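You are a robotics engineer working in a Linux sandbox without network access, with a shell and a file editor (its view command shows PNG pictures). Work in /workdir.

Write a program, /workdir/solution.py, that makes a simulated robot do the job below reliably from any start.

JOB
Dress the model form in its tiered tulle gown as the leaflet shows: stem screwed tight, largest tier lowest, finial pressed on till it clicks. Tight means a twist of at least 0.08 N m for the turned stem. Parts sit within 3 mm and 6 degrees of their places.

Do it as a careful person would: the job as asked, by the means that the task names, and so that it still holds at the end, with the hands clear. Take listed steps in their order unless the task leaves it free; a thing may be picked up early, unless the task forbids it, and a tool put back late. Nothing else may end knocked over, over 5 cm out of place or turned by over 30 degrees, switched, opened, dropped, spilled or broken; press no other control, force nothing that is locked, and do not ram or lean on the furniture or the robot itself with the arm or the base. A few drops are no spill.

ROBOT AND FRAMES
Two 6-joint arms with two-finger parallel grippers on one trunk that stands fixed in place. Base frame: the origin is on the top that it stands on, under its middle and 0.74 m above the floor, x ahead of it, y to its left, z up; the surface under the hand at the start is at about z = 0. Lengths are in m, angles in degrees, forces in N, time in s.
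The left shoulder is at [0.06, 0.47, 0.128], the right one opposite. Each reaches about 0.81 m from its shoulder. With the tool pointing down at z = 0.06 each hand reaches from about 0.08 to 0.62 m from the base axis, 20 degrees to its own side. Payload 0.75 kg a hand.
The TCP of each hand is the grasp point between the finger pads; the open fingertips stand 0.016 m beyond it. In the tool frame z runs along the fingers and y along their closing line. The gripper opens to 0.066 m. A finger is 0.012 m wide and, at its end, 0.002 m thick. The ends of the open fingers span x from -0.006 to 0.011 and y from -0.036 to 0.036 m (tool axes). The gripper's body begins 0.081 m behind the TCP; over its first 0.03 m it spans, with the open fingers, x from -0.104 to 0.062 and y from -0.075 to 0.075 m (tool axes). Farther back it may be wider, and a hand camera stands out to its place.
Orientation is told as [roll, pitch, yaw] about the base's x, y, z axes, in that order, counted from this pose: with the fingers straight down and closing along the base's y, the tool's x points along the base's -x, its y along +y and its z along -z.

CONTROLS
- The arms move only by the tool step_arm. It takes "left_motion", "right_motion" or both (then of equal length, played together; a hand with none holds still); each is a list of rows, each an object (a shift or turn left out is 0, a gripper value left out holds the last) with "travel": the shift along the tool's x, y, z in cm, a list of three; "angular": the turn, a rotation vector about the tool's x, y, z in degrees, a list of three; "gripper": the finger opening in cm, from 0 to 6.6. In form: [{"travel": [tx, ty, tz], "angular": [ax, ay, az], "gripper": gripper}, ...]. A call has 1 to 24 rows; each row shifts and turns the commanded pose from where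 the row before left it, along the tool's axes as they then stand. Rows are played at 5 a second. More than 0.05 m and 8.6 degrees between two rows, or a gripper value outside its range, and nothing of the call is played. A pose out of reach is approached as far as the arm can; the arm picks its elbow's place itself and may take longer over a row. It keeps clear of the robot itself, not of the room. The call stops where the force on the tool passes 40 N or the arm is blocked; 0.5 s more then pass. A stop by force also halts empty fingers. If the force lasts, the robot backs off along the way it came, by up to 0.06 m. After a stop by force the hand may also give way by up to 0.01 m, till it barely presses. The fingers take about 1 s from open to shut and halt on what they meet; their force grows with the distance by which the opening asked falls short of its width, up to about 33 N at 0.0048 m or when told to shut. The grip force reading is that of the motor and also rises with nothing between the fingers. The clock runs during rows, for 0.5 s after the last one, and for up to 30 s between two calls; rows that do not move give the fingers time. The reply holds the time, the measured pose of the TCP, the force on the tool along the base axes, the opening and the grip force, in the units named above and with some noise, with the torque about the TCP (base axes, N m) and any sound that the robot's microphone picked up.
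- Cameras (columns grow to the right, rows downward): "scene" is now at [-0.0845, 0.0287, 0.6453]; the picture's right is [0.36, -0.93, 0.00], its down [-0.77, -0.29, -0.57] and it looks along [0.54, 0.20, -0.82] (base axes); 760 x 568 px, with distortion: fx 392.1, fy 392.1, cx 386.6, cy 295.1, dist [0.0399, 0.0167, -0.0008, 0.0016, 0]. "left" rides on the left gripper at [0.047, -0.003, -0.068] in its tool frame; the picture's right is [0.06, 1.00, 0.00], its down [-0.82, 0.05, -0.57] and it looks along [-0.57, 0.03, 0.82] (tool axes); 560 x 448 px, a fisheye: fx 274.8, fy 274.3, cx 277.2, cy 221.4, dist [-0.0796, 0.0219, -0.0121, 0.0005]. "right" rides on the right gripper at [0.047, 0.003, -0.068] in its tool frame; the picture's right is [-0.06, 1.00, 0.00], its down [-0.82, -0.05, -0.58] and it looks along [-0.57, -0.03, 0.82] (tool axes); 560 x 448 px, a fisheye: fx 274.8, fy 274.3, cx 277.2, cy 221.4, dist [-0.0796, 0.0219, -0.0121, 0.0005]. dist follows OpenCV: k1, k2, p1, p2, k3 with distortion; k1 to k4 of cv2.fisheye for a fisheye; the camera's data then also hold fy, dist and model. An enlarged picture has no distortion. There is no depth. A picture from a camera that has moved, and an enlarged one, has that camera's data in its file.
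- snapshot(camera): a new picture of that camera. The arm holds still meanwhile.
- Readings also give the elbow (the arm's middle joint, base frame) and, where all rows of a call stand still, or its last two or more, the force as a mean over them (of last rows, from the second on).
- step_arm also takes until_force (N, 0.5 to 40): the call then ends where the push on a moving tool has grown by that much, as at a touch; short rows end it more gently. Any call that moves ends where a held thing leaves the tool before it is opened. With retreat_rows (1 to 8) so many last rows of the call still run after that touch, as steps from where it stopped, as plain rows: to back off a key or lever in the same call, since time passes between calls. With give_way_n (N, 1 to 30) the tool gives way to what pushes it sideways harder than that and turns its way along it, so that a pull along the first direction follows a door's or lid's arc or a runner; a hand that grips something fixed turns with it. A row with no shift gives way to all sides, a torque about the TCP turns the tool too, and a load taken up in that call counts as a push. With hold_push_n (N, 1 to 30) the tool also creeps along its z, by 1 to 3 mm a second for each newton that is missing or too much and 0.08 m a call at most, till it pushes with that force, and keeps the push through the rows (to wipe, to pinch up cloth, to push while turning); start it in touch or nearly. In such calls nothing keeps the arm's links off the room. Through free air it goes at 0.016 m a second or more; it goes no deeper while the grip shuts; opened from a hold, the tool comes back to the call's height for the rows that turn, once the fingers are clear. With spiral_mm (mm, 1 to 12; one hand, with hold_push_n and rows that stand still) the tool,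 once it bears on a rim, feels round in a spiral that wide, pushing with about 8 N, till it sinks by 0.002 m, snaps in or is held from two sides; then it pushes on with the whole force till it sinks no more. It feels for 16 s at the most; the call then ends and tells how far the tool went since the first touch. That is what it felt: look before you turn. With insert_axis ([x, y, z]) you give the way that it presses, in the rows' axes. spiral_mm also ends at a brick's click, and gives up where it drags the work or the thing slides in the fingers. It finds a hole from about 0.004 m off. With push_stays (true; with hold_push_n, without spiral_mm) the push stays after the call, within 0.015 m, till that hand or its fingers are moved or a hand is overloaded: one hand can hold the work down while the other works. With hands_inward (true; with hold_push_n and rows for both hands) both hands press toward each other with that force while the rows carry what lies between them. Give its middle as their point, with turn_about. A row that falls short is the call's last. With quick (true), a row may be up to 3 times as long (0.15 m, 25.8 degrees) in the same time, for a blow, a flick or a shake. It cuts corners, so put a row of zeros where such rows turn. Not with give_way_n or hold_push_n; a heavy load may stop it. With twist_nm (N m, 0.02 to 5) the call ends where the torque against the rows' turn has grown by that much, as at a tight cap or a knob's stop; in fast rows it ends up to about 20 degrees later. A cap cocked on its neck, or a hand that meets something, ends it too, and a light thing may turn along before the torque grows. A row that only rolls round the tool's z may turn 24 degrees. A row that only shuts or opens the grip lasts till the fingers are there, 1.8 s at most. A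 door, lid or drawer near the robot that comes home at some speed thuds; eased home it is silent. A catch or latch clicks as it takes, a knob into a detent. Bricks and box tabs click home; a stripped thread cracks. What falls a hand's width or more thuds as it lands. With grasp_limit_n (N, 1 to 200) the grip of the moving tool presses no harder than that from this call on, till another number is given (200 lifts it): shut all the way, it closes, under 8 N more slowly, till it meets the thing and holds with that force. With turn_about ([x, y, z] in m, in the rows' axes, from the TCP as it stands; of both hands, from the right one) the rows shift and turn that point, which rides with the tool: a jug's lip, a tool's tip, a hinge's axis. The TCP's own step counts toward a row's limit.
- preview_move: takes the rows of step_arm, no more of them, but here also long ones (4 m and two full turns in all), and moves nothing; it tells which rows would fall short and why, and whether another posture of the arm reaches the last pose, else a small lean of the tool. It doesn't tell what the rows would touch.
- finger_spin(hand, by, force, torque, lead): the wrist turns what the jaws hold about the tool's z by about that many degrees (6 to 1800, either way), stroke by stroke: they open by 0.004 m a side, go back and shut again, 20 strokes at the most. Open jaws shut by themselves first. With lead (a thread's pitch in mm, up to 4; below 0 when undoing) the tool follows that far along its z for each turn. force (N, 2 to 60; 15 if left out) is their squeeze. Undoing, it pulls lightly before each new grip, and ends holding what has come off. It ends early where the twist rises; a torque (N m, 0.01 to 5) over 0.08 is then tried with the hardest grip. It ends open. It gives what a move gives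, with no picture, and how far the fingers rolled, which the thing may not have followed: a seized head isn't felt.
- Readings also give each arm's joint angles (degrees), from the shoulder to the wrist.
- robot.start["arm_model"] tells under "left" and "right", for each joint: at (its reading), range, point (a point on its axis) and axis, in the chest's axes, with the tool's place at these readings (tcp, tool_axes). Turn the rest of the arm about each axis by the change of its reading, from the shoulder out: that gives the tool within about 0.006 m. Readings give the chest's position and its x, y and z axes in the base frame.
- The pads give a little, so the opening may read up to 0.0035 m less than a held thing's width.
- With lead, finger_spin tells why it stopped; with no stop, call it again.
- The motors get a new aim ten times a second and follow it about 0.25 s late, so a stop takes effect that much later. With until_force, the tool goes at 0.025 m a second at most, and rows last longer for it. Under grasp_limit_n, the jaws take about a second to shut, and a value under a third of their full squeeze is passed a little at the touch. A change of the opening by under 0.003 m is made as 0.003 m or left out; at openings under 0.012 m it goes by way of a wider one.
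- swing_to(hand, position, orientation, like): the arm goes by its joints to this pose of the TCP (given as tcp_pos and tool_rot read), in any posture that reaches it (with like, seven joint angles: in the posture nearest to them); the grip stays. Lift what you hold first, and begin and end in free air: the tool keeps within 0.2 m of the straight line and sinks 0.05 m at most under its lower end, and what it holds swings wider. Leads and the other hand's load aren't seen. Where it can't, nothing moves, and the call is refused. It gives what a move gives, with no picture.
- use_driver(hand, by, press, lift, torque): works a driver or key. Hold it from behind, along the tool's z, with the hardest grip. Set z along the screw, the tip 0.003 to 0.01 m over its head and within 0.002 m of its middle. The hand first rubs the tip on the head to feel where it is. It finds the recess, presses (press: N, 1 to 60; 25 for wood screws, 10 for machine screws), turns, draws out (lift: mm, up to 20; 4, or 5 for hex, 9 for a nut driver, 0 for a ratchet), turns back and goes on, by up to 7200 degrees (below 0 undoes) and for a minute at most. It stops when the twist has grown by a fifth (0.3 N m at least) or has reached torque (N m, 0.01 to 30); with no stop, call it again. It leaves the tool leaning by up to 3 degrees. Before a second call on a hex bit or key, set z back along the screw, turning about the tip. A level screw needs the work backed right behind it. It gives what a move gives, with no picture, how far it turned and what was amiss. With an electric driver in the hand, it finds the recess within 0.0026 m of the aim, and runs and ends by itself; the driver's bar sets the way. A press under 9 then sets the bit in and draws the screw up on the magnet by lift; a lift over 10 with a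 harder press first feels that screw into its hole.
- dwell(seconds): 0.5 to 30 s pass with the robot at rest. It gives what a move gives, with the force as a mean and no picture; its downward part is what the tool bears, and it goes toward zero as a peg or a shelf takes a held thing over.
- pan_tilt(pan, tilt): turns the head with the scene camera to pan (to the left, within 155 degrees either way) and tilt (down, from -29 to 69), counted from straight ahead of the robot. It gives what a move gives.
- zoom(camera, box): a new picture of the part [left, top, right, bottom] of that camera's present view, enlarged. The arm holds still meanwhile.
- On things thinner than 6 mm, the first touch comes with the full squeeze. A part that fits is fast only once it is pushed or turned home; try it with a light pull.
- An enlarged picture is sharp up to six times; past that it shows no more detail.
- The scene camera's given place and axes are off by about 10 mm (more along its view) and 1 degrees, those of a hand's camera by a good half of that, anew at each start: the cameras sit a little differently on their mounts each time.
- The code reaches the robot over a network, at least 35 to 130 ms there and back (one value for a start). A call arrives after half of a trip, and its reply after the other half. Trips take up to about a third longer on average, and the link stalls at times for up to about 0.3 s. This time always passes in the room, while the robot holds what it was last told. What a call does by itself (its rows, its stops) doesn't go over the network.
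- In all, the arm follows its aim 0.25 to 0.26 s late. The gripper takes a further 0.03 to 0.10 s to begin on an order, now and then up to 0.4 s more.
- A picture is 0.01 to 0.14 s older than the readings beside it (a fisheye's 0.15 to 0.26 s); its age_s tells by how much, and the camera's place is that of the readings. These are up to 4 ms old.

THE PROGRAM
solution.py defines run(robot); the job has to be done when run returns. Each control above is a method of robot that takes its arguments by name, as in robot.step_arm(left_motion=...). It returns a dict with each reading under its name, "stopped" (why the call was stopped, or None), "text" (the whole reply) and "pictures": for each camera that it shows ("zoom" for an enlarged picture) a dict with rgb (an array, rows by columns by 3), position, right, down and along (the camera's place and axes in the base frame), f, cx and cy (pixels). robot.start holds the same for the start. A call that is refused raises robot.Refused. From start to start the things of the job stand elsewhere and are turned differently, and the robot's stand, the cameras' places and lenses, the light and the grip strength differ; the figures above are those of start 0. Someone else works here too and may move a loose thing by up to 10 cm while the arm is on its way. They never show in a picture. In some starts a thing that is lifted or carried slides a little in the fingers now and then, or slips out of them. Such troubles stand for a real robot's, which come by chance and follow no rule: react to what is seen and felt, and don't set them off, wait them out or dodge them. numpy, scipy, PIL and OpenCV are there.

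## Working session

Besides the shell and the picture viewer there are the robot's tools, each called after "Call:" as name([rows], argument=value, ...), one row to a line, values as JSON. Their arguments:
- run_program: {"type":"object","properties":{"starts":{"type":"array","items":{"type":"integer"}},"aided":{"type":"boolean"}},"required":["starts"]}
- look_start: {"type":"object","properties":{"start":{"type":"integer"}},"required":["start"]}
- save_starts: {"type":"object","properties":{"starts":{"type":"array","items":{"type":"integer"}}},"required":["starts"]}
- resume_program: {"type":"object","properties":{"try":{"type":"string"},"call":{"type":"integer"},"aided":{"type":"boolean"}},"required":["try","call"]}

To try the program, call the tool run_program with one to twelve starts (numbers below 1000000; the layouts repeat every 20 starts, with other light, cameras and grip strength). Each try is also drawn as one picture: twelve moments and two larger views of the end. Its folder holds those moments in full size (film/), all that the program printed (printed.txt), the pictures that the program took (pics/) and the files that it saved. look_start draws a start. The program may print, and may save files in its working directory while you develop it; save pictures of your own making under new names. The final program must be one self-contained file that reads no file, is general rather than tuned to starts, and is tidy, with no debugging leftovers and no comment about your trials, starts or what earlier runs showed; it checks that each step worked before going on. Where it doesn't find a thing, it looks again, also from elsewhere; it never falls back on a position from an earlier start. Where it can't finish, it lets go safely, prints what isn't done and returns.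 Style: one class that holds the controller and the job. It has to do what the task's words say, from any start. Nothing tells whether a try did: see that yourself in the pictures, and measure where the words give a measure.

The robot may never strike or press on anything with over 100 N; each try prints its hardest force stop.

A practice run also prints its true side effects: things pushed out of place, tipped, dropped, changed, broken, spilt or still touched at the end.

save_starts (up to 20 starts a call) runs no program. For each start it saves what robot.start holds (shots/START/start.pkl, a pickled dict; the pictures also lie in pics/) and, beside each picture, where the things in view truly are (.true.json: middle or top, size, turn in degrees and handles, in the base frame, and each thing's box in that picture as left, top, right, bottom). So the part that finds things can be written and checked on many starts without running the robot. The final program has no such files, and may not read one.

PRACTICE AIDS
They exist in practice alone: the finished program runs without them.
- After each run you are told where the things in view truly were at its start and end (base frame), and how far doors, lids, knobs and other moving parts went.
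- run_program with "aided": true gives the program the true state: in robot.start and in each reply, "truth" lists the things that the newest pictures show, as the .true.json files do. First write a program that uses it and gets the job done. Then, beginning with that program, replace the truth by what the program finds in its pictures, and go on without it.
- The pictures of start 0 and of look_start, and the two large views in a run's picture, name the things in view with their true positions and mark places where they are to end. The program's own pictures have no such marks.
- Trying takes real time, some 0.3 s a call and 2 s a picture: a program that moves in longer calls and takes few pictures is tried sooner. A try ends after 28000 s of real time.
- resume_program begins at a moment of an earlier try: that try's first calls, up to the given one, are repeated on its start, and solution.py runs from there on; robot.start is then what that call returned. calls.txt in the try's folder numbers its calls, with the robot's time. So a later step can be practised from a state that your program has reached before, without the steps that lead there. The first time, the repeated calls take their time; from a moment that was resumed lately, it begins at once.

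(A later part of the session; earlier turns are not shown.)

```bash
cd /workdir/dev; cat src/g_job.py src/z_run.py
```

```text
    # ------------------------------------------------------------------------------ planning
    def holds(self, part, pivot, axis, cylinders, headroom=0.05):
        """For each arm and slant, the best way to hold a part at a pose, and what it costs."""
        shape, axes = part.shape, approaches(part.shape, axis)
        tcp = np.array([grasp_point(shape, pivot, axis, grasp(shape, slant), ways)
                        for slant, ways in enumerate(axes)])
        lean, opening = np.arctan2(-axes[..., 2, 0], -axes[..., 2, 2]), opening_for(shape.width / 1000)
        usual, steepest = (0, 11 * DEG) if part.name in FLAT else (10 * DEG, 53 * DEG)
        fits = (lean > -39 * DEG) & (lean < steepest) & (lowest_point(tcp, axes, opening) > -0.0005)
        unusual = (lean - usual) ** 2 + 4 * abs(axes[..., 2, 1])
        unusual[ENDWISE:] += 2
        best = Record(pivot=pivot, axis=axis, cost=np.full((2, ENDWISE + 1), np.inf),
                      axes=np.zeros((2, ENDWISE + 1, 3, 3)))
        for hand, (side, arm) in enumerate(self.arms.items()):
            low = self.joints_for(side, tcp, axes)
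            high = self.joints_for(side, tcp + headroom * UP, axes)
            able = (fits & (joint_room(low) > 2 * DEG) & (joint_room(high) > 0)
                    & (base_distance(low) > 0.7 * BASE_ZONE))
            if not able.any():
                continue
            room = np.zeros(lean.shape)
            room[able] = self.clearance(side, low[able], hand_points(opening), cylinders)
            costs = (unusual + 3 * np.maximum(1 - room / 0.03, 0) ** 2
                     + posture_cost(low) + 0.3 * posture_cost(high)
                     + sum(np.exp(-4 * length(low - snag) ** 2) for snag in arm.snags))
            for slant, cost in enumerate(costs):
                for k in cost.argsort():
                    if room[slant, k] > 0.007 and self.permitted(arm, tcp[slant, k], axes[slant, k]):
                        best.cost[hand, slant], best.axes[hand, slant] = cost[k], axes[slant, k]
                        break
        return best

    def home(self, part):
        """Where a part's pivot belongs on the form."""
        top = self.tower[-1] if self.tower else self.parts['foot']
        return np.r_[top.pivot[:2], (part.shape.base + part.shape.pivot) / 1000]

    def earlier(self, part):
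        parts = list(self.parts.values())
        return parts[:parts.index(part)]

    def gown(self, part):
        """Cylinders around the form as it will be when a part's turn comes."""
        return [cylinder for other in self.earlier(part)
                for cylinder in hull_cylinders(other.shape, self.home(other), UP)]

    def form_holds(self, part):
        headroom = (part.shape.mouth + part.shape.slide) / 1000 + 0.025
        others = self.obstacles([part, *self.earlier(part)])
        goal = self.holds(part, self.home(part), UP, others, headroom)
        if part.name == 'stem':
            goal.cost[:, np.flatnonzero(SLANTS)] = np.inf
        return goal

    def free_spots(self, part, count=10):
        """Roomy places on the table, clear of where the gown will hang."""
        radius = max(part.shape.hull[0][0], part.shape.hull[-1][1] / 2) / 1000
        grid = np.mgrid[0.05:0.6:0.015, -0.3:0.7:0.015, 0:1].reshape(3, -1).T
        gown = (*self.home(part)[:2], HEM + 0.02, 1)
        bases = [(x, y, 0.16, 1) for x, y, _ in SHOULDER.values()]
        room = gap(grid, [*self.obstacles([part]), gown, *bases])
        room = np.minimum(room, 0.02 - self.outside(grid))
        merit = np.minimum(room - radius, 0.06) - 0.02 * length(grid - part.pivot)
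        merit[room - radius < 0.012] = -np.inf
        spots = []
        while len(spots) < count and merit.max() > -np.inf:
            spots.append(grid[merit.argmax()])
            merit[length(grid - spots[-1]) < 0.06] = -np.inf
        return spots

    def plan(self, part, to_form=True):
        """The next move of a part: which hand takes it how, and how it puts it where. It goes by
        way of the table where it has to be turned or handed on."""
        def link(a, b):
            return (a.cost + b.cost).min() + 1.5

        shape, goal = part.shape, self.form_holds(part)
        below = self.tower if self.over_form(part) else []
        here = self.holds(part, part.pivot, part.axis, self.obstacles([part, *below]))
        for arm, costs in zip(self.arms.values(), here.cost):
            if arm.load:
                here.cost[:] = np.inf
                costs[arm.load.slant] = 0
        routes = [(link(here, goal) if to_form else np.inf, goal)]
        if routes[0][0] > 3.5:
            spots, cylinders = self.free_spots(part), self.obstacles([part]) + self.gown(part)
            standing = [self.holds(part, spot + UP * shape.pivot / 1000, UP, cylinders)
                        for spot in spots]
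            onward = [min([link(a, goal)] + [link(a, b) + link(b, goal) for b in standing])
                      for a in standing]
            routes += [(link(here, a) + rest, a) for a, rest in zip(standing, onward)]
            if abs(part.axis[2]) < 0.95 and min(cost for cost, _ in routes) > 8:
                tilt = max([tilt for tilt in shape.tilts if 0 < tilt <= 90], default=90)
                ways = euler('ZY', np.arange(8) * 45 * DEG, tilt * DEG)[..., 2]
                lying = [self.holds(part, spot + UP * resting_height(shape, way), way, cylinders)
                         for spot in spots for way in ways]
                routes += [(link(here, a) + min([link(a, goal)] + [
                    link(a, b) + rest for b, rest in zip(standing, onward)]), a) for a in lying]
        cost, there = min(routes, key=lambda route: route[0])
        if cost == np.inf:
            raise Setback(f'no hand can get at the {shape.label}')
        hand, slant = np.unravel_index((here.cost + there.cost).argmin(), here.cost.shape)
        return Record(side=list(self.arms)[hand], slant=slant, take=here.axes[hand, slant],
                      put=there.axes[hand, slant], pivot=there.pivot, axis=there.axis,
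                      final=there is goal)

    def in_the_way(self, part):
        """Whether the gown would come down on a loose part, or keep the hands from it."""
        beside = length((hull_points(part.shape, part.pivot, part.axis) - self.home(part))[:, :2])
        if beside.min() < HEM + 0.008:
            return part.name not in ('stem', 'cage', 'largest') and len(self.tower) < 4
        if beside.min() > 0.2:
            return False
        others = self.obstacles([part, *self.earlier(part)])
        now, later = (self.holds(part, part.pivot, part.axis, cylinders).cost.min()
                      for cylinders in (self.obstacles([part]), others + self.gown(part)))
        return later > max(3, now + 2)

    # ------------------------------------------------------------------------------ handling
    def squeeze(self, arm, opening, force=200):
        self.send(arm, [{'gripper': 100 * opening}, {'travel': [0, 0, 0]}], grasp_limit_n=force)

    def reach_for(self, arm, part, axes, grip):
        """Looks at a part from just above, and brings the open fingers round it."""
        shape, planned_axis, opening = part.shape, part.axis, opening_for(grip.width)
        tcp = grasp_point(shape, part.pivot, part.axis, grip, axes)
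        self.travel(arm, self.joints_for(arm.side, tcp + 0.05 * UP, axes), grip=opening)
        fit = self.sight(arm.side, shape, part.pivot, part.axis, 0.015, 0.1)
        if not fit:
            part.lost, part.refuted = True, part.refuted[-2:] + [part.pivot]
            raise Setback(f'the {shape.label} is not where it was')
        self.note(part, fit)
        axes = align(planned_axis, part.axis) @ axes
        tcp = grasp_point(shape, part.pivot, part.axis, grip, axes)
        tcp[2] += max(0.001 - lowest_point(tcp, axes, opening), 0)
        self.settle(arm, tcp + 0.025 * UP, axes, 0.003)
        self.settle(arm, tcp, axes, 0.0008)

    def pick(self, part, move):
        """Takes a part and lifts it. Gives the arm that holds it."""
        arm, grip = self.use(move.side), grasp(part.shape, move.slant)
        self.reach_for(arm, part, move.take, grip)
        self.squeeze(arm, 0, GRIP_FORCE)
        tcp, axes = self.tool_pose(arm.side)
        arm.load = Record(part=part, slant=move.slant, width=grip.width,
                          pivot=undo(axes, part.pivot - tcp), axis=undo(axes, part.axis))
        part.mark = part.fit = None
        self.shift(arm, 0.025 * UP, rest=2)
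        self.check_load(arm)
        return arm

    @staticmethod
    def holding(arm):
        return abs(arm.width - arm.load.width) < 0.006

    def check_load(self, arm):
        """Measures how a part lies in the fingers; it may have slid or swung in them."""
        load, shape = arm.load, arm.load.part.shape
        tcp, axes = self.tool_pose(arm.side)
        pivot, axis = tcp + axes @ load.pivot, axes @ load.axis
        swung = spin(np.arange(-60, 61, 12)[:, None] * DEG * axes[:, 1]) @ axis
        fit = self.holding(arm) and (self.sight(arm.side, shape, pivot, axis, 0.008, 0.15)
                                     or self.sight(arm.side, shape, pivot, swung, 0.02, 0.15))
        if not fit:
            raise Setback(f'the {shape.label} is not in the fingers')
        pivot, seen_axis = self.seen_pose(fit)
        load.pivot = undo(axes, pivot - tcp)
        if load.part.name not in FLAT or angle_between(axis, seen_axis) > 6 * DEG:
            load.axis = undo(axes, seen_axis)

    @staticmethod
    def carrying(load, pivot, axis, axes):
        """The tool's pose, with axes near these, that gives its load a pose."""
        axes = align(axes @ load.axis, axis) @ axes
        return pivot - axes @ load.pivot, axes

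    def let_go(self, arm):
        """Opens the fingers and draws them up."""
        tcp, axes = self.tool_pose(arm.side)
        load, arm.load = arm.load, None
        if load:
            load.part.pivot, load.part.axis = tcp + axes @ load.pivot, axes @ load.axis
        self.squeeze(arm, opening_for(max(arm.width, 0.02)))
        self.follow(arm, self.rise(arm.side, arm.joints, tcp[2] + 0.04)[1:], rest=2)

    def set_down(self, arm, move):
        """Puts the load on the table; as it hangs, if it has swung far in the fingers."""
        part, hanging = arm.load.part, move.put @ arm.load.axis
        if angle_between(hanging, move.axis) > 25 * DEG:
            move.axis, move.pivot[2] = hanging, resting_height(part.shape, hanging)
        tcp, axes = self.carrying(arm.load, move.pivot, move.axis, move.put)
        self.travel(arm, self.joints_for(arm.side, tcp + 0.03 * UP, axes))
        self.check_load(arm)
        tcp, axes = self.carrying(arm.load, move.pivot, move.axis, move.put)
        self.settle(arm, tcp + 0.004 * UP, axes, 0.002)
        self.shift(arm, (tcp[2] - 0.0015 - self.tool_pose(arm.side)[0][2]) * UP, rest=1)
        self.let_go(arm)
        fit = self.sight(arm.side, part.shape, part.pivot, move.axis, 0.015, 0.1)
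        if not fit:
            part.lost = True
            raise Setback(f'the {part.shape.label} did not stay where it was put')
        self.note(part, fit)

    def lower(self, arm, tcp, axes, depth, play):
        """Lowers the load toward a pose, over a peg that begins depth higher and takes an offset
        of play, till it bears. Gives the height that is then left, or None if nothing bears it."""
        load = arm.load
        mouth = on_axis(load.part.shape, load.pivot, load.axis, load.part.shape.mouth)
        home, free, bearing, corrections = tcp + axes @ mouth, 1.0, 0, 4
        for _ in range(30):
            now, now_axes = self.tool_pose(arm.side)
            miss = now + now_axes @ mouth - home
            over = miss[2] - depth
            if bearing > (0 if miss[2] < 0.002 or over > -0.001 else 1):
                return miss[2]
            if miss[2] < -0.005:
                return None
            step = np.clip(0.5 * over, 0.0025, 0.03)
            if 0.001 < over < 0.005 and length(miss[:2]) > play and corrections:
                step, corrections = 0.0003, corrections - 1
            elif over < -0.004:
                step = np.clip(miss[2] + 0.001, 0.002, 0.006)
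            reply = self.follow(arm, self.line(arm, tcp + (miss[2] - step) * UP, axes), rest=2)
            push = reply[arm.side + '_mean force'][2]
            if over - step > 0.004:
                free = np.clip(push, free, 4)
            bearing = bearing + 1 if push > free + 4.5 else 0
        raise Setback(f'the {load.part.shape.label} does not go down')

    def slide_on(self, arm, move):
        """Slides the load over the peg on top of the form."""
        part, below = arm.load.part, self.tower[-1]
        depth, play = part.shape.slide / 1000, 0.0008 if part.name in UNFASTENED else 0.0012
        tcp, axes = self.carrying(arm.load, self.home(part), UP, move.put)
        hover = (depth + part.shape.mouth / 1000 + 0.03) * UP
        self.travel(arm, self.joints_for(arm.side, tcp + hover, axes))
        for attempt in range(10):
            self.check_load(arm)
            if part.shape.mouth == 0:
                fit = self.sight(arm.side, WORN[below.name], below.pivot, UP, 0.006)
                if fit and fit.power > (0.36 if below.name in FLAT else 0.45):
                    below.mark = None if attempt else below.mark
                    self.note(below, fit)
                elif below.name == 'foot' and not fit:
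                    break
            aside = euler('ZY', 2.4 * attempt, 0)[:, 0] * 1.2 * play * (attempt > 2)
            tcp, axes = self.carrying(arm.load, self.home(part) + aside, UP, move.put)
            left = self.lower(arm, tcp, axes, depth, play)
            if left is not None and left < UNFASTENED.get(part.name, 0) + 0.003:
                return
            self.follow(arm, self.line(arm, tcp + (depth + 0.03) * UP, axes), rest=2)
            if left is None:
                break
        raise Setback(f'the {part.shape.label} does not go onto the {below.shape.label}')

    # ------------------------------------------------------------------------------ fastening
    def take_on_form(self, part, height):
        """Brings the handiest open fingers round a part that is on the form. Gives their arm."""
        holds = self.form_holds(part)
        hand, slant = np.unravel_index(holds.cost.argmin(), holds.cost.shape)
        arm = self.use(list(self.arms)[hand])
        grip = Record(**{**vars(grasp(part.shape)), 'height': height})
        self.reach_for(arm, part, align(UP, part.axis) @ holds.axes[hand, slant], grip)
        return arm

    def roll(self, arm, angle, lead=0):
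        """Turns the wrist to an angle, along a thread. Gives the twist that it then feels."""
        turn = angle - arm.aim[5]
        sink, count = lead * turn / (2 * np.pi), int(abs(turn) / (23.5 * DEG)) + 1
        reply = self.send(arm, [{'travel': [0, 0, 100 * sink]},
                                *[{'angular': [0, 0, turn / DEG / count]}] * count])
        tcp, axes, _, _ = arm_chain(np.r_[arm.aim[:5], angle])
        arm.aim = arm_joints(tcp + sink * axes[:, 2], axes)
        return reply[arm.side + '_ft_torque'][2]

    def roll_range(self, arm):
        """Between which angles a wrist can turn freely where it is."""
        angles = np.arange(-140, 141, 10) * DEG
        postures = np.c_[np.tile(arm.joints[:5], (len(angles), 1)), angles]
        room = self.clearance(arm.side, postures, hand_points(0.045), self.obstacles(
            [self.parts['foot'], self.parts['stem']]))
        tight = angles[(room < 0.008) | (joint_room(postures) < -2 * DEG)]
        return (tight[tight < arm.joints[5]].max(initial=-150 * DEG) + 10 * DEG,
                tight[tight > arm.joints[5]].min(initial=150 * DEG) - 10 * DEG)

    def screw(self, part):
        """Turns the stem down, stroke by stroke and bearing on it lightly, till it is tight."""
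        arm = self.take_on_form(part, part.shape.grip)
        tcp = on_axis(part.shape, self.home(part), UP, part.shape.grip + 2) + PINCH * UP
        first, last = self.roll_range(arm)
        twists = [0, 0]
        while len(twists) < 100 and last > first + 20 * DEG:
            self.roll(arm, first)
            _, axes = self.tool_pose(arm.side)
            self.settle(arm, tcp, align(axes[:, 2], -UP) @ axes, 0.0008)
            self.squeeze(arm, 0, GRIP_FORCE)
            if abs(arm.width - part.shape.width / 1000) > 0.004:
                raise Setback('the stem is not in the fingers')
            sag = arm.sag
            self.shift(arm, -0.0025 * UP)
            for angle in np.linspace(first, last, int((last - first) / (23 * DEG)) + 2)[1:]:
                twists.append(self.roll(arm, angle, THREAD_LEAD))
                if np.median(twists[-3:]) > TIGHT:
                    break
            arm.sag = sag
            self.shift(arm, 0.0003 * UP)
            if np.median(twists[-3:]) > TIGHT:
                self.let_go(arm)
                return arm
            self.squeeze(arm, opening_for(arm.width))
        raise Setback('the stem does not get tight')

    def press(self, part):
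        """Takes the finial by its knob, over its shoulder, and pushes till it clicks."""
        arm = self.take_on_form(part, FINIAL_KNOB)
        self.squeeze(arm, 0)
        tcp, axes = self.tool_pose(arm.side)
        for _ in range(40):
            sunk = tcp[2] - self.tool_pose(arm.side)[0][2]
            reply = self.follow(arm, self.line(arm, tcp - (sunk + 0.002) * UP, axes), rest=2)
            if self.clicked or sunk > 0.01 or reply[arm.side + '_mean force'][2] > 36:
                break
        for _ in range(8):
            reply = self.follow(arm, self.line(arm, tcp + 0.001 * UP, axes), rest=2)
            if reply[arm.side + '_mean force'][2] < 8:
                break
        self.let_go(arm)
        if not self.clicked:
            raise Setback('the finial does not click')
        return arm

    # ------------------------------------------------------------------------------ the job
    def sits(self, part, fit, rise=0):
        """Whether a sighting shows a part on its peg and no more than rise over its place."""
        pivot, axis = self.seen_pose(fit)
        ray, miss = unit(pivot - self.camera_pose(fit.camera, fit.reading)[0]), pivot - self.home(part)
        miss = miss - ray * np.clip((miss - rise * UP) @ ray, -0.0015, 0.0015)
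        return (length(miss[:2]) < 0.005 and -0.003 < miss[2] < rise + 0.002
                and angle_between(axis, UP) < (8 if part.name in FLAT else 5) * DEG)

    def look_after(self, arm, part):
        """Measures a part that a hand has just left on the form."""
        fit = self.sight(arm.side, WORN[part.name], self.home(part), UP, 0.01)
        if not fit or not self.sits(part, fit, UNFASTENED.get(part.name, 0)):
            fit = self.look_on_form(part)
        if not fit:
            part.lost = True
            raise Setback(f'the {part.shape.label} did not stay on the form')
        self.note(part, fit)

    def put_on(self, part):
        """Brings a part onto the form, unless it is there already, and fastens it."""
        rise = UNFASTENED.get(part.name, 0)
        if not (part.fit and self.sits(part, part.fit, rise)):
            for _ in range(5):
                move = self.plan(part)
                arm = self.pick(part, move)
                if move.final:
                    break
                self.set_down(arm, move)
            else:
                raise Setback(f'the {part.shape.label} does not get to the form')
            self.clicked = False
            self.slide_on(arm, move)
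            self.let_go(arm)
            self.look_after(arm, part)
        if rise and self.sits(part, part.fit, rise):
            self.look_after(self.screw(part) if part.name == 'stem' else self.press(part), part)
        if not self.sits(part, part.fit):
            raise Setback(f'the {part.shape.label} does not sit in its place')
        self.tower.append(part)
        self.note(part, part.fit)

    def prepare(self):
        """Finds the parts and calibrates the arms on them."""
        self.park_both()
        if self.area is None:
            self.read(self.robot.pan_tilt(pan=20, tilt=57))
            self.lenses['scene'] = self.robot.snapshot(camera='scene')['pictures']['scene']
            self.search_by_head()
            if len(self.lost_parts()) > 4:
                raise Setback('too few of the parts are in sight')
            self.ground = self.covered()
            self.area = ConvexHull(self.ground)
        for side in ('right', 'left'):
            if not self.arms[side].calibrated:
                self.calibrate_arm(self.use(side))
                self.check_table()

    def covered(self):
        """Points of the table that outline the parts."""
        return np.vstack([hull_points(part.shape, part.pivot, part.axis)[:, :2]
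                          for part in self.parts.values() if not part.lost])

    def next_part(self):
        return list(self.parts.values())[len(self.tower)]

    def step(self):
        """Makes sure of where everything is, and does the leaflet's next step."""
        if not all(arm.calibrated for arm in self.arms.values()):
            self.prepare()
        self.park_both()
        self.check_form()
        self.check_table()
        for part in self.lost_parts():
            self.search_by_hand(part)
        self.area = ConvexHull(np.vstack([self.ground, self.covered()]))
        part = self.next_part()
        if part.name == 'foot':
            self.tower.append(part)
            return
        for other in list(self.parts.values())[len(self.tower) + 1:]:
            if len(self.tower) > 1 and self.in_the_way(other):
                move = self.plan(other, to_form=False)
                self.set_down(self.pick(other, move), move)
        self.put_on(part)

    def free_hands(self):
        """Sets down what the hands still hold, opens them and takes them out of the way."""
        self.read(self.robot.dwell(seconds=0.5))
        for arm in self.arms.values():
            if self.from_parked(arm) > 4 * DEG:
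                arm.snags.append(arm.joints)
            if arm.adrift:
                self.realign(arm)
            if arm.load and self.holding(arm):
                self.set_down(arm, self.plan(arm.load.part, to_form=False))
            elif arm.load:
                part, arm.load = arm.load.part, None
                part.lost, part.pivot = True, self.tool_pose(arm.side)[0]
            if arm.width < 0.04:
                self.squeeze(arm, 0.045)
        self.park_both()

    def attempt(self, action):
        """Whether an action goes through without a setback."""
        try:
            action()
        except (Setback, self.robot.Refused) as trouble:
            print(f'Setback: {trouble}')
            return False
        return True

    def dress(self):
        """Does the job. After a setback it frees its hands, looks round and tries again."""
        setbacks, free = 0, True
        while len(self.tower) < len(self.parts) and setbacks < 20:
            free = self.attempt(self.step if free else self.free_hands)
            setbacks += not free
        for _ in range(4):
            if self.attempt(self.free_hands):
                break
        missing = [part.shape.label for part in self.parts.values() if part not in self.tower]
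        print('Not done: ' + ', '.join(missing) if missing else 'The form is dressed.')
def run(robot):
    Dresser(robot).dress()
```

```bash
cd /workdir/dev; cat src/f_find.py harness.py full.py build.sh lg.sh; cat /tmp/ed.py
```

```text
    # ------------------------------------------------------------------------------ finding
    def survey(self, camera, points, radius):
        """Wide views round these points, with their colours told apart."""
        views = list(filter(None, (self.view(camera, point, radius) for point in points)))
        for view in views:
            view.colours = colour_shares(view)
        return views

    def hidden(self, eye, point, but=()):
        """Whether a point lies in or, seen from the eye, behind a part or an arm's base."""
        ray = point + np.linspace(0, 0.6, 40)[:, None] * (eye - point)
        return gap(ray, self.obstacles(but)[1:]).min() < -0.003

    def guesses(self, views, part, tilt):
        """Places at which both the colours and the outline of a part show in the views."""
        shape, guesses = part.shape, []
        fan = spin(np.arange(-21, 22, 7)[:, None] * DEG * UP) if tilt else np.eye(3)
        reach = 0.022 if part.name == 'bodice' else 0.005 + shape.hull[0][0] / 5000
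        rows = np.vstack([likely_places(view, shape, tilt) for view in views])
        for _ in range(20 if tilt else 8):
            if len(rows) == 0:
                break
            pivot, axis = rows[rows[:, 0].argmax(), 1:].reshape(2, 3)
            alike = length(rows[:, 1:4] - pivot) < 0.008 + shape.hull[0][0] / 1200
            rows = rows[~alike | (rows[:, 4:] @ axis < 0.85)]
            middle = middle_of(shape, pivot, axis)
            view = min(views, key=lambda view: abs(
                pixels(view, (middle - view.place) @ view.axes) / view.size - 0.5).max())
            fit = (not self.hidden(view.place, middle)
                   and self.fit_in(view, shape, pivot, fan @ axis, reach, 0.2 if tilt else 0.03))
            if not fit or fit.power < 0.36:
                continue
            pivot, axis = self.resting_pose(part, fit)
            like = likeness(view, shape, pivot, axis)[0]
            refuted = any(length(pivot - place) < 0.012 for place in part.refuted)
            if like > 0.22 and not (refuted and view.camera == 'scene'):
                merit = like ** 2 * fit.power ** 3 * (1 if tilt == shape.tilts[0] else 0.6)
                guesses.append(Record(part=part, fit=fit, merit=merit,
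                                      offset=middle_of(shape, pivot, axis) - view.place))
        return guesses

    def identify(self, views, parts):
        """Shares out the things in the views among these parts, and looks at each closely."""
        for view in views:
            view.place, view.axes = self.camera_pose(view.camera, view.reading)
        guesses = [guess for part in parts for tilt in part.shape.tilts if views
                   for guess in self.guesses(views, part, tilt)]
        things, scores, chosen = [], np.zeros((len(parts), len(guesses))), {}
        for guess in sorted(guesses, key=lambda guess: -guess.merit):
            near = [k for k, ray in enumerate(things) if length(np.cross(ray, guess.offset)) < 0.03]
            if not near:
                things.append(unit(guess.offset))
            cell = parts.index(guess.part), near[0] if near else len(things) - 1
            if cell not in chosen:
                scores[cell], chosen[cell] = guess.merit, guess
        for cell in zip(*linear_sum_assignment(scores, maximize=True)):
            if cell in chosen:
                part, fit = chosen[cell].part, chosen[cell].fit
                fit = self.sight(fit.camera, part.shape, *self.resting_pose(part, fit), 0.004)
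                if fit:
                    self.note(part, fit)

    def lost_parts(self):
        return [part for part in self.parts.values() if part.lost]

    def search_by_head(self):
        if self.lost_parts():
            self.park_both()
            tiles = [np.array([x, y, 0.03]) for x in (0.15, 0.4) for y in (-0.1, 0.18, 0.46)]
            views = self.survey('scene', tiles, 0.2)
            if not self.sightings:  # the foot's size tells how far the table is
                self.identify(views, [self.parts['foot']])
            self.identify(views, self.lost_parts())

    def look_from(self, point, distance, variant=0):
        """Takes a hand's camera to an easy viewpoint of a point. Gives its arm, or None."""
        options = []
        for arm in self.arms.values():
            joints = self.viewpoints(arm, point, distance)
            if len(joints):
                costs = posture_cost(joints) + 0.1 * length(joints - arm.joints)
                eyes, _ = self.camera_pose(arm.side, joints)
                options += [(cost, arm.side, posture) for cost, posture, eye
                            in zip(costs, joints, eyes) if not self.hidden(eye, point + 0.02 * UP)]
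        if not options:
            return None
        options.sort(key=lambda option: option[0])
        _, side, posture = options[7 * variant % len(options)]
        self.travel(self.use(side), posture, grip=WIDE_OPEN)
        return self.arms[side]

    def search_by_hand(self, part):
        """Looks for a part where it was, then where the head can't see, then all over."""
        eye, _ = self.camera_pose('scene')
        grid = np.mgrid[0.08:0.53:0.04, -0.24:0.63:0.04, 0.02:1].reshape(3, -1).T
        grid = grid[gap(grid, self.obstacles()) > 0.015]
        urgency = np.array([self.hidden(eye, spot) for spot in grid]) - length(grid - part.pivot)
        spot = part.pivot * [1, 1, 0] + 0.02 * UP
        while part.lost and len(grid):
            arm = self.look_from(spot, 0.16)
            if arm:
                self.identify(self.survey(arm.side, [spot], 0.14), self.lost_parts())
            unseen = length(grid - spot) > (0.085 if arm else 0.01)
            grid, urgency = grid[unseen], urgency[unseen]
            spot = grid[urgency.argmax()] if len(grid) else None
        if part.lost:
            raise Setback(f'the {part.shape.label} is nowhere to be seen')

    def check_table(self):
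        """Looks whether the loose parts are where they were, and seeks those that aren't."""
        self.park_both()
        view, = self.survey('scene', [TABLE_MIDDLE], 0.42)
        for part in self.parts.values():
            shape, pivot, axis = part.shape, part.pivot, part.axis
            if (not part.lost and part not in self.tower
                    and not self.hidden(view.place, middle_of(shape, pivot, axis), [part])
                    and likeness(view, shape, pivot, axis)[0] < 0.45):
                part.lost = not self.sight('scene', shape, pivot, axis, 0.004)
        self.search_by_head()

    def look_on_form(self, part):
        """Seeks a part at its place on the form with a hand's camera."""
        for variant in range(2):
            arm = self.look_from(self.home(part) + 0.01 * UP, 0.07, variant)
            fit = arm and self.sight(arm.side, WORN[part.name], self.home(part), UP, 0.02, 0.2)
            if fit and fit.power > 0.36 and self.seen_pose(fit)[0][2] > self.home(part)[2] - 0.004:
                return fit
        return None

    def over_form(self, part):
        return bool(self.tower) and length((part.pivot - self.home(part))[:2]) < 0.03

    def check_form(self):
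        """Measures the top of the form afresh. A part that is gone from there counts as lost."""
        part = self.next_part()
        if self.over_form(part):
            fit = self.look_on_form(part)
            if fit:
                self.note(part, fit)
                return
            part.lost = True
        while self.tower:
            top = self.tower[-1]
            fit = (self.sight('scene', WORN[top.name], top.pivot, UP, 0.008)
                   or self.look_on_form(top))
            if fit:
                self.note(top, fit)
                return
            self.tower.pop().lost = True



# ================================================================== DEV HARNESS
import pickle, time, sys, os, traceback, builtins
sys.path.insert(0, '/workdir/dev')
import vis
np.set_printoptions(precision=3, suppress=True, linewidth=200)
LOGF = None
def log(*a):
    global LOGF
    if LOGF is None: LOGF = open('dev.log', 'a')
    builtins.print(*a, file=LOGF, flush=True)
def mm(v): return np.round(np.asarray(v) * 1000, 1)
class Counted:
    def __init__(s, robot, n=0):
        s.r = robot; s.n = n; s.start = robot.start; s.Refused = robot.Refused; s.truth = {}; s.t = 0; s.last = None
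        s.take(robot.start)
    def take(s, d):
        for t in d.get('truth', []) or []:
            if t['name'] in vis.NAMES: s.truth[vis.NAMES[t['name']]] = dict(t, n=s.n)
        if 'time_s' in d: s.t = d['time_s']; s.last = d
    def __getattr__(s, k):
        f = getattr(s.r, k)
        def g(**kw):
            d = f(**kw); s.n += 1; s.take(d)
            extra = [l for l in d['text'].split('\n') if l and not l.startswith(('time_s', 'left_', 'right_', 'chest', 'head pan', 'left joints allow', 'right joints allow', 'stops so far'))]
            if extra and k not in ('zoom', 'snapshot', 'preview_move'): log(f'   [{s.n}] {k} NOTE', ' | '.join(extra)[:400])
            return d
        return g
class Dev(Dresser):
    quiet = False
    def __init__(self, robot, state=None):
        if state:
            d = pickle.load(open(state, 'rb')); n = d.pop('n'); tr = d.pop('truth')
            super().__init__(Record(start=pickle.load(open('/workdir/shots/0/start.pkl', 'rb'))))
            self.__dict__.update(d)
            self.robot = Counted(robot, n); self.robot.truth = {**tr, **self.robot.truth}
            if 'left_tcp_pos' in robot.start: self.read(robot.start)
            for p in self.parts.values(): p.shape = SHAPES[p.name]
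            for a in self.arms.values(): a.__dict__.setdefault('snags', [])
            if 'ground' not in d: self.ground = self.area.points
        else:
            super().__init__(Counted(robot))
        globals()['print'] = lambda *a: (self.say('PRINT', *a), builtins.print(*a))
    def say(self, *a): log(f'[{self.robot.n} t={self.robot.t:.0f}]', *a)
    def checkpoint(self, tag):
        d = {k: v for k, v in self.__dict__.items() if k != 'robot'}; d['n'] = self.robot.n; d['truth'] = self.robot.truth
        os.makedirs('states', exist_ok=True)
        pickle.dump(d, open(f'states/{self.robot.n}.pkl', 'wb')); self.say('CHECKPOINT', tag)
    def step(self):
        self.read(self.robot.dwell(seconds=0.5)); self.checkpoint(self.next_part().name); return super().step()
    def guesses(self, views, part, tilt):
        self.quiet = True
        try: G = super().guesses(views, part, tilt)
        finally: self.quiet = False
        if G: self.say('  guesses', part.name, tilt, [(round(1000 * g.merit), mm(self.resting_pose(part, g.fit)[0]).round().tolist()) for g in sorted(G, key=lambda g: -g.merit)[:2]])
        return G
    def survey(self, camera, points, radius):
        V = super().survey(camera, points, radius); os.makedirs('fits', exist_ok=True)
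        for k, v in enumerate(V):
            tag = f'fits/{self.robot.n - len(V) + 1 + k:04d}_{camera}_survey'
            cv2.imwrite(tag + '.jpg', v.rgb[..., ::-1], [1, 93])
            pickle.dump(dict(view=dict(camera=v.camera, reading=v.reading, f=v.f, centre=v.centre, size=v.size), pose=(v.place, v.axes)), open(tag + '.pkl', 'wb'))
        return V
    def fit_in(self, view, shape, pivot, axes, reach, tilt_doubt):
        fit = super().fit_in(view, shape, pivot, axes, reach, tilt_doubt)
        if self.quiet: return fit
        name = [k for k, s in SHAPES.items() if s.label == shape.label][0]
        im = (255 * (view.rgb / 255.) ** 0.7).astype('u1')
        if fit:
            p, a = self.seen_pose(fit)
            self.say(f'  fit {view.camera} {name} r{1000*reach:.0f} pw {fit.power:.2f} at', mm(p), 'mv', mm(p - pivot), f'tilt {np.degrees(angle_between(a, UP)):.1f} dt {np.degrees(angle_between(a, np.array(axes)).min()):.1f}')
            for u in trace(view, shape, fit.pivot, fit.axis, 8)[1]: cv2.circle(im, tuple((u * 16).round().astype(int).tolist()), 14, (0, 255, 0), -1, cv2.LINE_AA, 4)
        else: self.say(f'  fit {view.camera} {name} NONE')
        os.makedirs('fits', exist_ok=True); tag = f'fits/{self.robot.n:04d}_{view.camera}_{name}'
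        cv2.imwrite(tag + '.jpg', im[..., ::-1], [1, 80])
        cv2.imwrite(tag + '.raw.webp', view.rgb[..., ::-1], [cv2.IMWRITE_WEBP_QUALITY, 90, ])
        pickle.dump(dict(view=dict(camera=view.camera, reading=view.reading, f=view.f, centre=view.centre, size=view.size), pose=self.camera_pose(view.camera, view.reading), name=name, worn=shape is WORN[name], pivot=pivot, axes=axes, reach=reach, tilt_doubt=tilt_doubt, fit=fit and vars(fit), truth=self.robot.truth.get(name)), open(tag + '.pkl', 'wb'))
        return fit
    def calibrate_arm(self, arm):
        super().calibrate_arm(arm)
        for c, e in self.errors.items(): self.say(' errors', c, np.round(e / DOUBT_UNITS, 1).tolist())
    def plan(self, part, *a, **k):
        m = super().plan(part, *a, **k); lean = lambda x: np.degrees(np.arctan2(-x[2, 0], -x[2, 2])).round()
        self.say('MOVE', part.name, m.side, 'from', mm(part.pivot).round(), 'FORM' if m.final else 'to', mm(m.pivot).round(), 'lean', lean(m.take), lean(m.put), 'END' * int(m.slant == ENDWISE)); return m
    def pick(self, part, move):
        arm = super().pick(part, move); state(self, arm, 'picked'); return arm
    def settle(self, arm, tcp, axes, within):
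        rows = []
        def follow(arm, path, **kw):
            r = Dev.follow(self, arm, path, **kw); t, a = self.tool_pose(arm.side); x = mm(t - tcp + PINCH * (a - axes)[:, 2])
            rows.append(f"{x[0]},{x[1]},{x[2]}:{r[arm.side + '_mean force'][2]:.0f}"); return r
        self.follow = follow
        try: super().settle(arm, tcp, axes, within)
        finally:
            del self.follow
            if len(rows) > 3 or any(int(r.split(':')[1]) > 7 for r in rows): self.say('   settle', mm(within), 'z', mm(tcp[2] - PINCH), ' '.join(rows))
    def follow(self, arm, path, **kw):
        q0, a0, s0 = arm.joints, arm.aim, arm.sag; r = super().follow(arm, path, **kw)
        with open('moves.txt', 'a') as f: f.write(' '.join(f'{v:.5f}' for v in np.r_[self.robot.n, arm.side == 'left', bool(arm.load), len(path), q0, a0, s0, path[-1], arm.aim, arm.joints, r.get(arm.side + '_mean force', r[arm.side + '_force'])]) + '\n')
        return r
    def lower(self, arm, tcp, axes, depth, play):
        rows = []; load = arm.load; mouth = on_axis(load.part.shape, load.pivot, load.axis, load.part.shape.mouth); res = 'exc'
        def follow(arm, path, **kw):
            r = Dev.follow(self, arm, path, **kw); t, a = self.tool_pose(arm.side); x = mm(t + a @ mouth - tcp - axes @ mouth)
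            rows.append(f"{x[0]},{x[1]},{x[2]}:{r[arm.side + '_mean force'][2]:.1f}"); return r
        self.follow = follow
        try: res = super().lower(arm, tcp, axes, depth, play)
        finally:
            del self.follow
            self.say('LOWER', load.part.name, 'left', mm(res) if isinstance(res, float) else res, ' '.join(rows))
        return res
    def roll(self, arm, angle, lead=0):
        T = super().roll(arm, angle, lead); self.rolls = getattr(self, 'rolls', []) + [f'{100*T:.0f}' if lead else '|']; return T
    def screw(self, part):
        self.rolls = []; self.read(self.robot.dwell(seconds=0.5)); self.checkpoint('screw')
        try: return super().screw(part)
        finally: self.say('SCREW', ' '.join(self.rolls))
    def press(self, part):
        rows = []; self.read(self.robot.dwell(seconds=0.5)); self.checkpoint('press')
        def follow(arm, path, **kw):
            r = Dev.follow(self, arm, path, **kw)
            if arm.width < 0.025: rows.append(f"{mm(self.tool_pose(arm.side)[0][2])}:{r.get(arm.side + '_mean force', [0, 0, 0])[2]:.0f}:w{mm(arm.width)}")
            return r
        self.follow = follow
        try: return super().press(part)
        finally: del self.follow; self.say('PRESS', ' '.join(rows))
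    def put_on(self, part):
        super().put_on(part); self.say('DONE', part.name, mm(part.pivot), self.robot.truth.get(part.name, {}).get('centre'))
def state(D, arm, tag='', ref=None):
    tcp, axes = D.tool_pose(arm.side); r = D.robot.last; s = arm.side
    F = np.array(r.get(s + '_mean force', r[s + '_force'])); x = ''
    if arm.load: x = f'load {mm(on_axis(arm.load.part.shape, arm.load.pivot, arm.load.axis, arm.load.part.shape.grip))}'
    D.say(tag, x, 'F', F, 'w', mm(arm.width), 'ff', r[s + '_finger_force'])
def shot(D, cam, point, rad, tag):
    v = D.view(cam, point, rad)
    if v: os.makedirs('fits', exist_ok=True); cv2.imwrite(f'fits/{D.robot.n:04d}_{cam}_{tag}.jpg', (255 * (v.rgb[..., ::-1] / 255.) ** 0.7).astype('u1'))
def guard(f):
    def g(robot):
        try: f(robot)
        except Exception: log(traceback.format_exc()); builtins.print(traceback.format_exc()[-500:])
    return g
@guard
def run(robot):
    D = Dev(robot); D.dress(); D.say('END cpu', round(time.process_time()))
#!/bin/bash
# build.sh [experiment.py]  -> solution.py
cd /workdir
if [ -n "$1" ]; then cat dev/src/[a-y]_*.py dev/harness.py "$1" > solution.py; else cat dev/src/[a-z]_*.py > solution.py; fi
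python3 -c "import ast;ast.parse(open('/workdir/solution.py').read())" && wc -l solution.py
#!/bin/bash
# lg.sh RUNPREFIX [pattern]
for d in /workdir/runs/$1*; do echo "== $(basename $d)"; grep -E "${2:-.}" $d/dev.log | sed 's/ t=[0-9]*//; s/\[ */[/g; s/ *\]/]/g' | cut -c1-${3:-420} | tr -s ' '; done
import re
def sub(f, a, b, n=1):
    p='/workdir/dev/src/'+f; s=open(p).read()
    assert s.count(a)>=1, (f, a)
    assert s.count(a)==n, (f, a, s.count(a))
    open(p,'w').write(s.replace(a,b))
```

```bash
cd /workdir/dev; cat src/c_vision.py src/d_colour.py; ls ../runs | tail -12
```

```text
# ---------------------------------------------------------------------------------- outlines
def camera_axes(picture):
    return np.array([picture['right'], picture['down'], picture['along']]).T


def lens_pixel(picture, point):
    """Where a point, given in the camera's axes, lies in a picture that isn't enlarged."""
    k = picture['dist']
    off = length(point[:2]) + 1e-9
    if picture['model'] == 'fisheye':
        t = np.arctan2(off, point[2])
        radius = t * (1 + k[0] * t ** 2 + k[1] * t ** 4 + k[2] * t ** 6 + k[3] * t ** 8)
    else:
        t = off / max(point[2], 1e-3)
        radius = t * (1 + k[0] * t ** 2 + k[1] * t ** 4)
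    return point[:2] / off * radius * picture['f'] + [picture['cx'], picture['cy']]


def pixels(view, points):
    return points[..., :2] / points[..., 2:] * view.f + view.centre


def visible(shape, points, eye):
    """Which points of a turned part no band of its profile hides from the eye (part's axes)."""
    r, z = np.array([row[:2] for row in shape.profile], float).T
    rise = np.where(abs(np.diff(z)) < 1e-3, 1e-3, np.diff(z))
    slope = np.diff(r) / rise
    ray = unit(eye - points)
    radius, growth = r[:-1] + slope * (points[:, 2:] - z[:-1]), slope * ray[:, 2:]
    a = np.sum(ray[:, :2] ** 2, 1, keepdims=True) - growth ** 2
    b = np.sum(points[:, :2] * ray[:, :2], 1, keepdims=True) - radius * growth
    c = np.sum(points[:, :2] ** 2, 1, keepdims=True) - radius ** 2
    square = b * b - a * c
    hidden = np.zeros(len(points), bool)
    for sign in (1, -1):
        far = (sign * np.sqrt(np.maximum(square, 0)) - b) / np.where(abs(a) < 1e-12, 1e-12, a)
        share = (points[:, 2:] + far * ray[:, 2:] - z[:-1]) / rise
        hidden |= ((square > 0) & (far > 0.4) & (share >= 0) & (share <= 1)).any(1)
    return ~hidden


def outline(shape, eye, step):
    """Rows (point, tangent, is a ring) along the lines that a part shows, in its own axes (mm)."""
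    lines = []
    circles = [(r, z, 0) for r, z, marks in shape.profile if 'r' in marks]
    for r, z, ring in circles + [(r, z, 1) for r, z in shape.rings]:
        count = int(np.clip(2 * np.pi * r / step, 12, 90))
        a = (np.arange(count) + 0.5) * 2 * np.pi / count
        lines.append(np.broadcast_arrays(r * np.cos(a), r * np.sin(a), z,
                                         -np.sin(a), np.cos(a), 0, ring))
    for (r1, z1, marks), (r2, z2, _) in zip(shape.profile, shape.profile[1:]):
        if 's' not in marks or z1 == z2:
            continue
        cos = (r1 + (r2 - r1) / (z2 - z1) * (eye[2] - z1)) / eye[0]
        if abs(cos) < 1:
            count = max(1, int(np.hypot(r2 - r1, z2 - z1) / step))
            share = (np.arange(count) + 0.5) / count
            r, z = r1 + (r2 - r1) * share, z1 + (z2 - z1) * share
            for sin in np.sqrt(1 - cos ** 2) * np.array([1, -1]):
                lines.append(np.broadcast_arrays(r * cos, r * sin, z, (r2 - r1) * cos,
                                                 (r2 - r1) * sin, z2 - z1, 0))
    rows = np.hstack(lines).T
    return rows[visible(shape, rows[:, :3], eye)]


def trace(view, shape, pivot, axis, spacing):
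    """The outline in a view: points (camera's axes), pixels, normals and which are rings."""
    base = pivot - axis * shape.pivot / 1000
    across = unit(base @ axis * axis - base + 1e-9)
    axes = np.c_[across, np.cross(axis, across), axis]
    rows = outline(shape, -base @ axes * 1000, max(spacing * pivot[2] * 1000 / view.f, 0.6))
    points = base + rows[:, :3] @ axes.T / 1000
    at = pixels(view, points)
    along = unit(pixels(view, points + unit(rows[:, 3:6]) @ axes.T * 1e-5) - at)
    keep = (at > 3).all(1) & (at < view.size - 4).all(1) & (points[:, 2] > 0.01)
    return points[keep], at[keep], (along[:, ::-1] * [1, -1])[keep], rows[keep, 6] > 0


def edges_across(view, at, normals, rings, reach, blur, line_width):
    """Offsets along each normal at which an edge (or a bright line) lies, and their strengths."""
    if blur not in view.blurred:
        view.blurred[blur] = cv2.GaussianBlur(view.tone, (0, 0), blur)
    step = blur / 1.5
    k, count = max(1, round(line_width / step)), int(reach / step)
    offsets = np.arange(-count - k, count + k + 1) * step
    tone = 0
    for aside in (-2, 0, 2):
        start = at + aside * normals[:, ::-1] * [-1, 1]
        spots = (start[:, None] + offsets[:, None] * normals[:, None]).astype('f4')
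        tone = tone + cv2.remap(view.blurred[blur], spots, None, cv2.INTER_LINEAR,
                                borderMode=cv2.BORDER_REPLICATE) / 3
    end = len(offsets) - k
    edge = length(tone[:, k + 1:end + 1] - tone[:, k - 1:end - 1]) * 1.875
    grey = tone.mean(2)
    left, right = grey[:, k:-k] - grey[:, :-2 * k], grey[:, k:-k] - grey[:, 2 * k:]
    line = np.where(np.minimum(left, right) > 0, 0.85 * (left + right), 0)
    strength = np.where(rings[:, None], line, edge)
    a, b, c = strength[:, :-2], strength[:, 1:-1], strength[:, 2:]
    peak = (b > a) & (b >= c) & (b > 0.035)
    exact = offsets[k + 1:-k - 1] + step * 0.5 * (a - c) / np.minimum(a - 2 * b + c, -1e-9)
    return np.where(peak, exact, 0), np.where(peak, b / (b + 0.15), 0)


def edge_field(view, shrink):
    """The direction of the edges in a shrunk view, as cosine and sine of twice its angle."""
    if shrink not in view.fields:
        small = cv2.resize(view.tone, None, fx=shrink, fy=shrink, interpolation=cv2.INTER_AREA)
        small = cv2.GaussianBlur(small, (0, 0), 0.8)
        dx, dy = cv2.Sobel(small, cv2.CV_32F, 1, 0) / 8, cv2.Sobel(small, cv2.CV_32F, 0, 1) / 8
        xx, yy, xy = (dx * dx).sum(2), (dy * dy).sum(2), (dx * dy).sum(2)
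        field = np.dstack([xx - yy, 2 * xy]) / (xx + yy + 4e-4)[..., None]
        view.fields[shrink] = cv2.GaussianBlur(field, (0, 0), 1)
    return view.fields[shrink]


def slide_outline(view, shape, pivot, axes, reach, scales=(1,)):
    """Slides outlines over a view; gives (score, pivot, axis) of the best places, best first."""
    shrink = min(1, pivot[2] / view.f / 0.0005)
    n = int(reach / pivot[2] * view.f * shrink) + 1
    field = np.pad(edge_field(view, shrink), ((n, n + 1), (n, n + 1), (0, 0)))
    found = []
    for axis in axes:
        for scale in scales:
            _, at, normals, _ = trace(view, shape, pivot * scale, axis, 2 / shrink)
            if len(at) < 10:
                continue
            nx, ny = normals.T.astype('f4')
            cells = np.round((at + 0.5) * shrink - 0.5).astype(int)
            score = sum(field[y:y + 2 * n + 1, x:x + 2 * n + 1] @ weight for (x, y), weight
                        in zip(cells, np.c_[nx * nx - ny * ny, 2 * nx * ny])) / len(at)
            for _ in range(2):
                y, x = np.unravel_index(score.argmax(), score.shape)
                shift = np.array([x - n, y - n, 0]) / shrink * pivot[2] / view.f
                found.append((score[y, x], (pivot + shift) * scale, axis))
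                score[max(0, y - 4):y + 5, max(0, x - 4):x + 5] = -1
    return sorted(found, key=lambda place: -place[0])


def fit_outline(view, shape, pivot, axis, tilt_doubt):
    """Draws an outline onto the edges near it. Gives its pose in the camera's axes, how well the
    edges back it (power) and how firmly they fix it (information), or None."""
    first_pivot, first_axis = pivot, axis
    prior = np.repeat([0.01, tilt_doubt], 3) ** -2.0
    mm = view.f / pivot[2] / 1000
    widths = max(mm, 2) * 0.7 ** np.arange(12)
    for width in [*widths[widths > 0.7], 0.7, 0.7]:
        points, at, normals, rings = trace(view, shape, pivot, axis, 6)
        if len(points) < 12:
            return None
        offsets, strengths = edges_across(view, at, normals, rings, 3 * width + 2,
                                          1 + (width > 4.5), max(0.7 * mm, 2))
        pull = np.c_[normals, -np.sum(normals * points[:, :2], 1) / points[:, 2]]
        pull *= view.f / points[:, 2:]
        slopes = np.c_[pull, np.cross(points - pivot, pull)]
        back = np.r_[first_pivot - pivot, np.cross(axis, first_axis)]
        step = np.zeros(6)
        for _ in range(3):
            votes = strengths * np.exp(-0.5 * ((offsets - (slopes @ step)[:, None]) / width) ** 2)
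            total = votes.sum(1)
            weighted = slopes.T * total / (total + 0.1) / max(width, 1) ** 2 / 4
            information = weighted @ slopes
            aims = (votes * offsets).sum(1) / (total + 1e-9)
            step = np.linalg.solve(information + np.diag(prior), weighted @ aims + prior * back)
        pivot, axis = pivot + step[:3], spin(step[3:]) @ axis
    near = abs(offsets - (slopes @ step)[:, None]) < max(1, 0.12 * mm)
    return Record(pivot=pivot, axis=axis, power=(strengths * near).max(1).mean(),
                  information=information)


def best_fit(view, shape, pivot, axes, reach, tilt_doubt):
    """Seeks a part within reach of a place, with its axis near one of axes (camera's axes)."""
    scales = (0.92, 1, 1.08) if reach > 0.012 and len(axes) == 1 else (1,)
    places = slide_outline(view, shape, pivot, axes, reach, scales)[:3 + len(axes) // 4]
    fits = [fit_outline(view, shape, at, axis, tilt_doubt) for _, at, axis in places]
    return max(filter(None, fits), key=lambda fit: fit.power, default=None)


def fit_weights(fit):
    """Two directions across the fitted axis, and the matrix that turns a miss of the pivot and
    a tilt about these directions into standard deviations."""
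    across = align(UP, fit.axis)[:, :2]
    pick = np.block([[np.eye(3), np.zeros((3, 3))], [np.zeros((2, 3)), across.T]])
    spread = pick @ np.linalg.inv(fit.information + np.eye(6)) @ pick.T
    spread += np.diag([3e-4, 3e-4, 3e-4, 0.005, 0.005]) ** 2
    spread[:3, :3] += np.outer(fit.pivot, fit.pivot) * 0.004 ** 2
    return across, np.linalg.cholesky(np.linalg.inv(spread)).T


# ---------------------------------------------------------------------------------- colours
def colour_shares(view):
    """For each of the colours, a map of how surely the pixels of a view have it."""
    tone = cv2.GaussianBlur(view.tone, (0, 0), 0.8)
    wooden = tone[tone[..., 0] - tone[..., 2] > 0.22]
    tone -= np.median(wooden, 0) if len(wooden) else 0
    red, green, blue = np.moveaxis(tone, 2, 0)
    looks = np.dstack([tone.mean(2), red - green, blue - green])
    near = {name: np.exp(-0.5 * length((looks - middle) / spread) ** 2).astype('f4')
            for name, (middle, spread) in COLOURS.items()}
    total = sum(near.values()) + 0.02
    return {name: share / total for name, share in near.items()}


def likeness(view, shape, pivots, axis):
    """For each pivot, by how much a part's silhouette holds more of the part's colours than the
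    band around it does."""
    colour = sum(view.colours[name] for name in shape.colours)
    colour = cv2.GaussianBlur(colour, (0, 0), shape.hull[0][0] / 25)
    ways = euler('ZY', np.arange(20) * 18 * DEG, 0)[:, :2, 0].astype('f4')
    pivots = (np.atleast_2d(pivots) - view.place) @ view.axes
    body = pivots[:, None] + ring_points(shape, shape.body, axis, 20) @ view.axes
    body = pixels(view, body).astype('f4')
    rim = np.take_along_axis(body, (ways @ body.swapaxes(1, 2)).argmax(2)[..., None], 1)
    middle, margin = rim.mean(1, keepdims=True), ways * view.f / pivots[:, 2, None, None]
    inside = np.hstack([middle + share * (rim - middle) for share in (0.45, 0.72, 0.92)])
    outside = np.hstack([middle + 1.04 * (rim - middle) + far * margin for far in (0.001, 0.005)])
    held, spilt = (cv2.remap(colour, spots.astype('f4'), None, cv2.INTER_LINEAR).mean(1)
                   for spots in (inside, outside))
    return np.where(((outside > 0) & (outside < view.size)).all((1, 2)), held - spilt, 0)


def lightness_agrees(view, shape, fit):
    """Whether a fitted part is as dark or as pale as it should be, if its shape has probes."""
    tones = []
    for ring in getattr(shape, 'probes', None) or ():
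        points = fit.pivot + ring_points(shape, [ring], fit.axis, 24)
        spots = pixels(view, points[length(points).argsort()[:12]]).astype('f4')
        tones.append(np.median(cv2.remap(view.tone, spots[None], None, cv2.INTER_LINEAR)))
    return not tones or (tones[0] < tones[1] - 0.55) == ('black' in shape.colours)


def likely_places(view, shape, tilt):
    """Rows (likeness, pivot, axis) of where a view suggests that a part rests with a tilt."""
    radius = int(shape.hull[0][0] / 1000 * view.f * -view.axes[2, 2] / view.place[2]) + 1
    colour = view.colours[shape.colours[0]]
    blob = cv2.blur(colour, (2 * radius, 2 * radius)) - cv2.blur(colour, (4 * radius, 4 * radius))
    step = max(2, radius // 8)
    spots = np.argwhere(blob[::step, ::step] > 0.1 / len(shape.colours) ** 3)[:, ::-1] * step
    rays = np.c_[(spots - view.centre) / view.f, np.ones(len(spots))] @ view.axes.T
    rays = rays[rays[:, 2] < -0.3]
    rows = [np.zeros((0, 7))]
    for axis in euler('ZY', np.arange(16 if tilt else 1) * 22.5 * DEG, tilt * DEG)[..., 2]:
        offset = middle_of(shape, np.zeros(3), axis)
        drop = resting_height(shape, axis) + offset[2] - view.place[2]
        pivots = view.place + rays * drop / rays[:, 2:] - offset
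        pivots = pivots[(abs(pivots - TABLE_MIDDLE)[:, :2] < TABLE_REACH).all(1)][:30000]
        if len(pivots):
            score = likeness(view, shape, pivots, axis)
            rows.append(np.c_[score, pivots, np.tile(axis, (len(pivots), 1))][score > 0.15])
    return np.vstack(rows)


030_start44
031_start44
032_start44
033_start2
034_start60
034_start61
034_start62
034_start63
034_start64
034_start65
034_start66
034_start67
```

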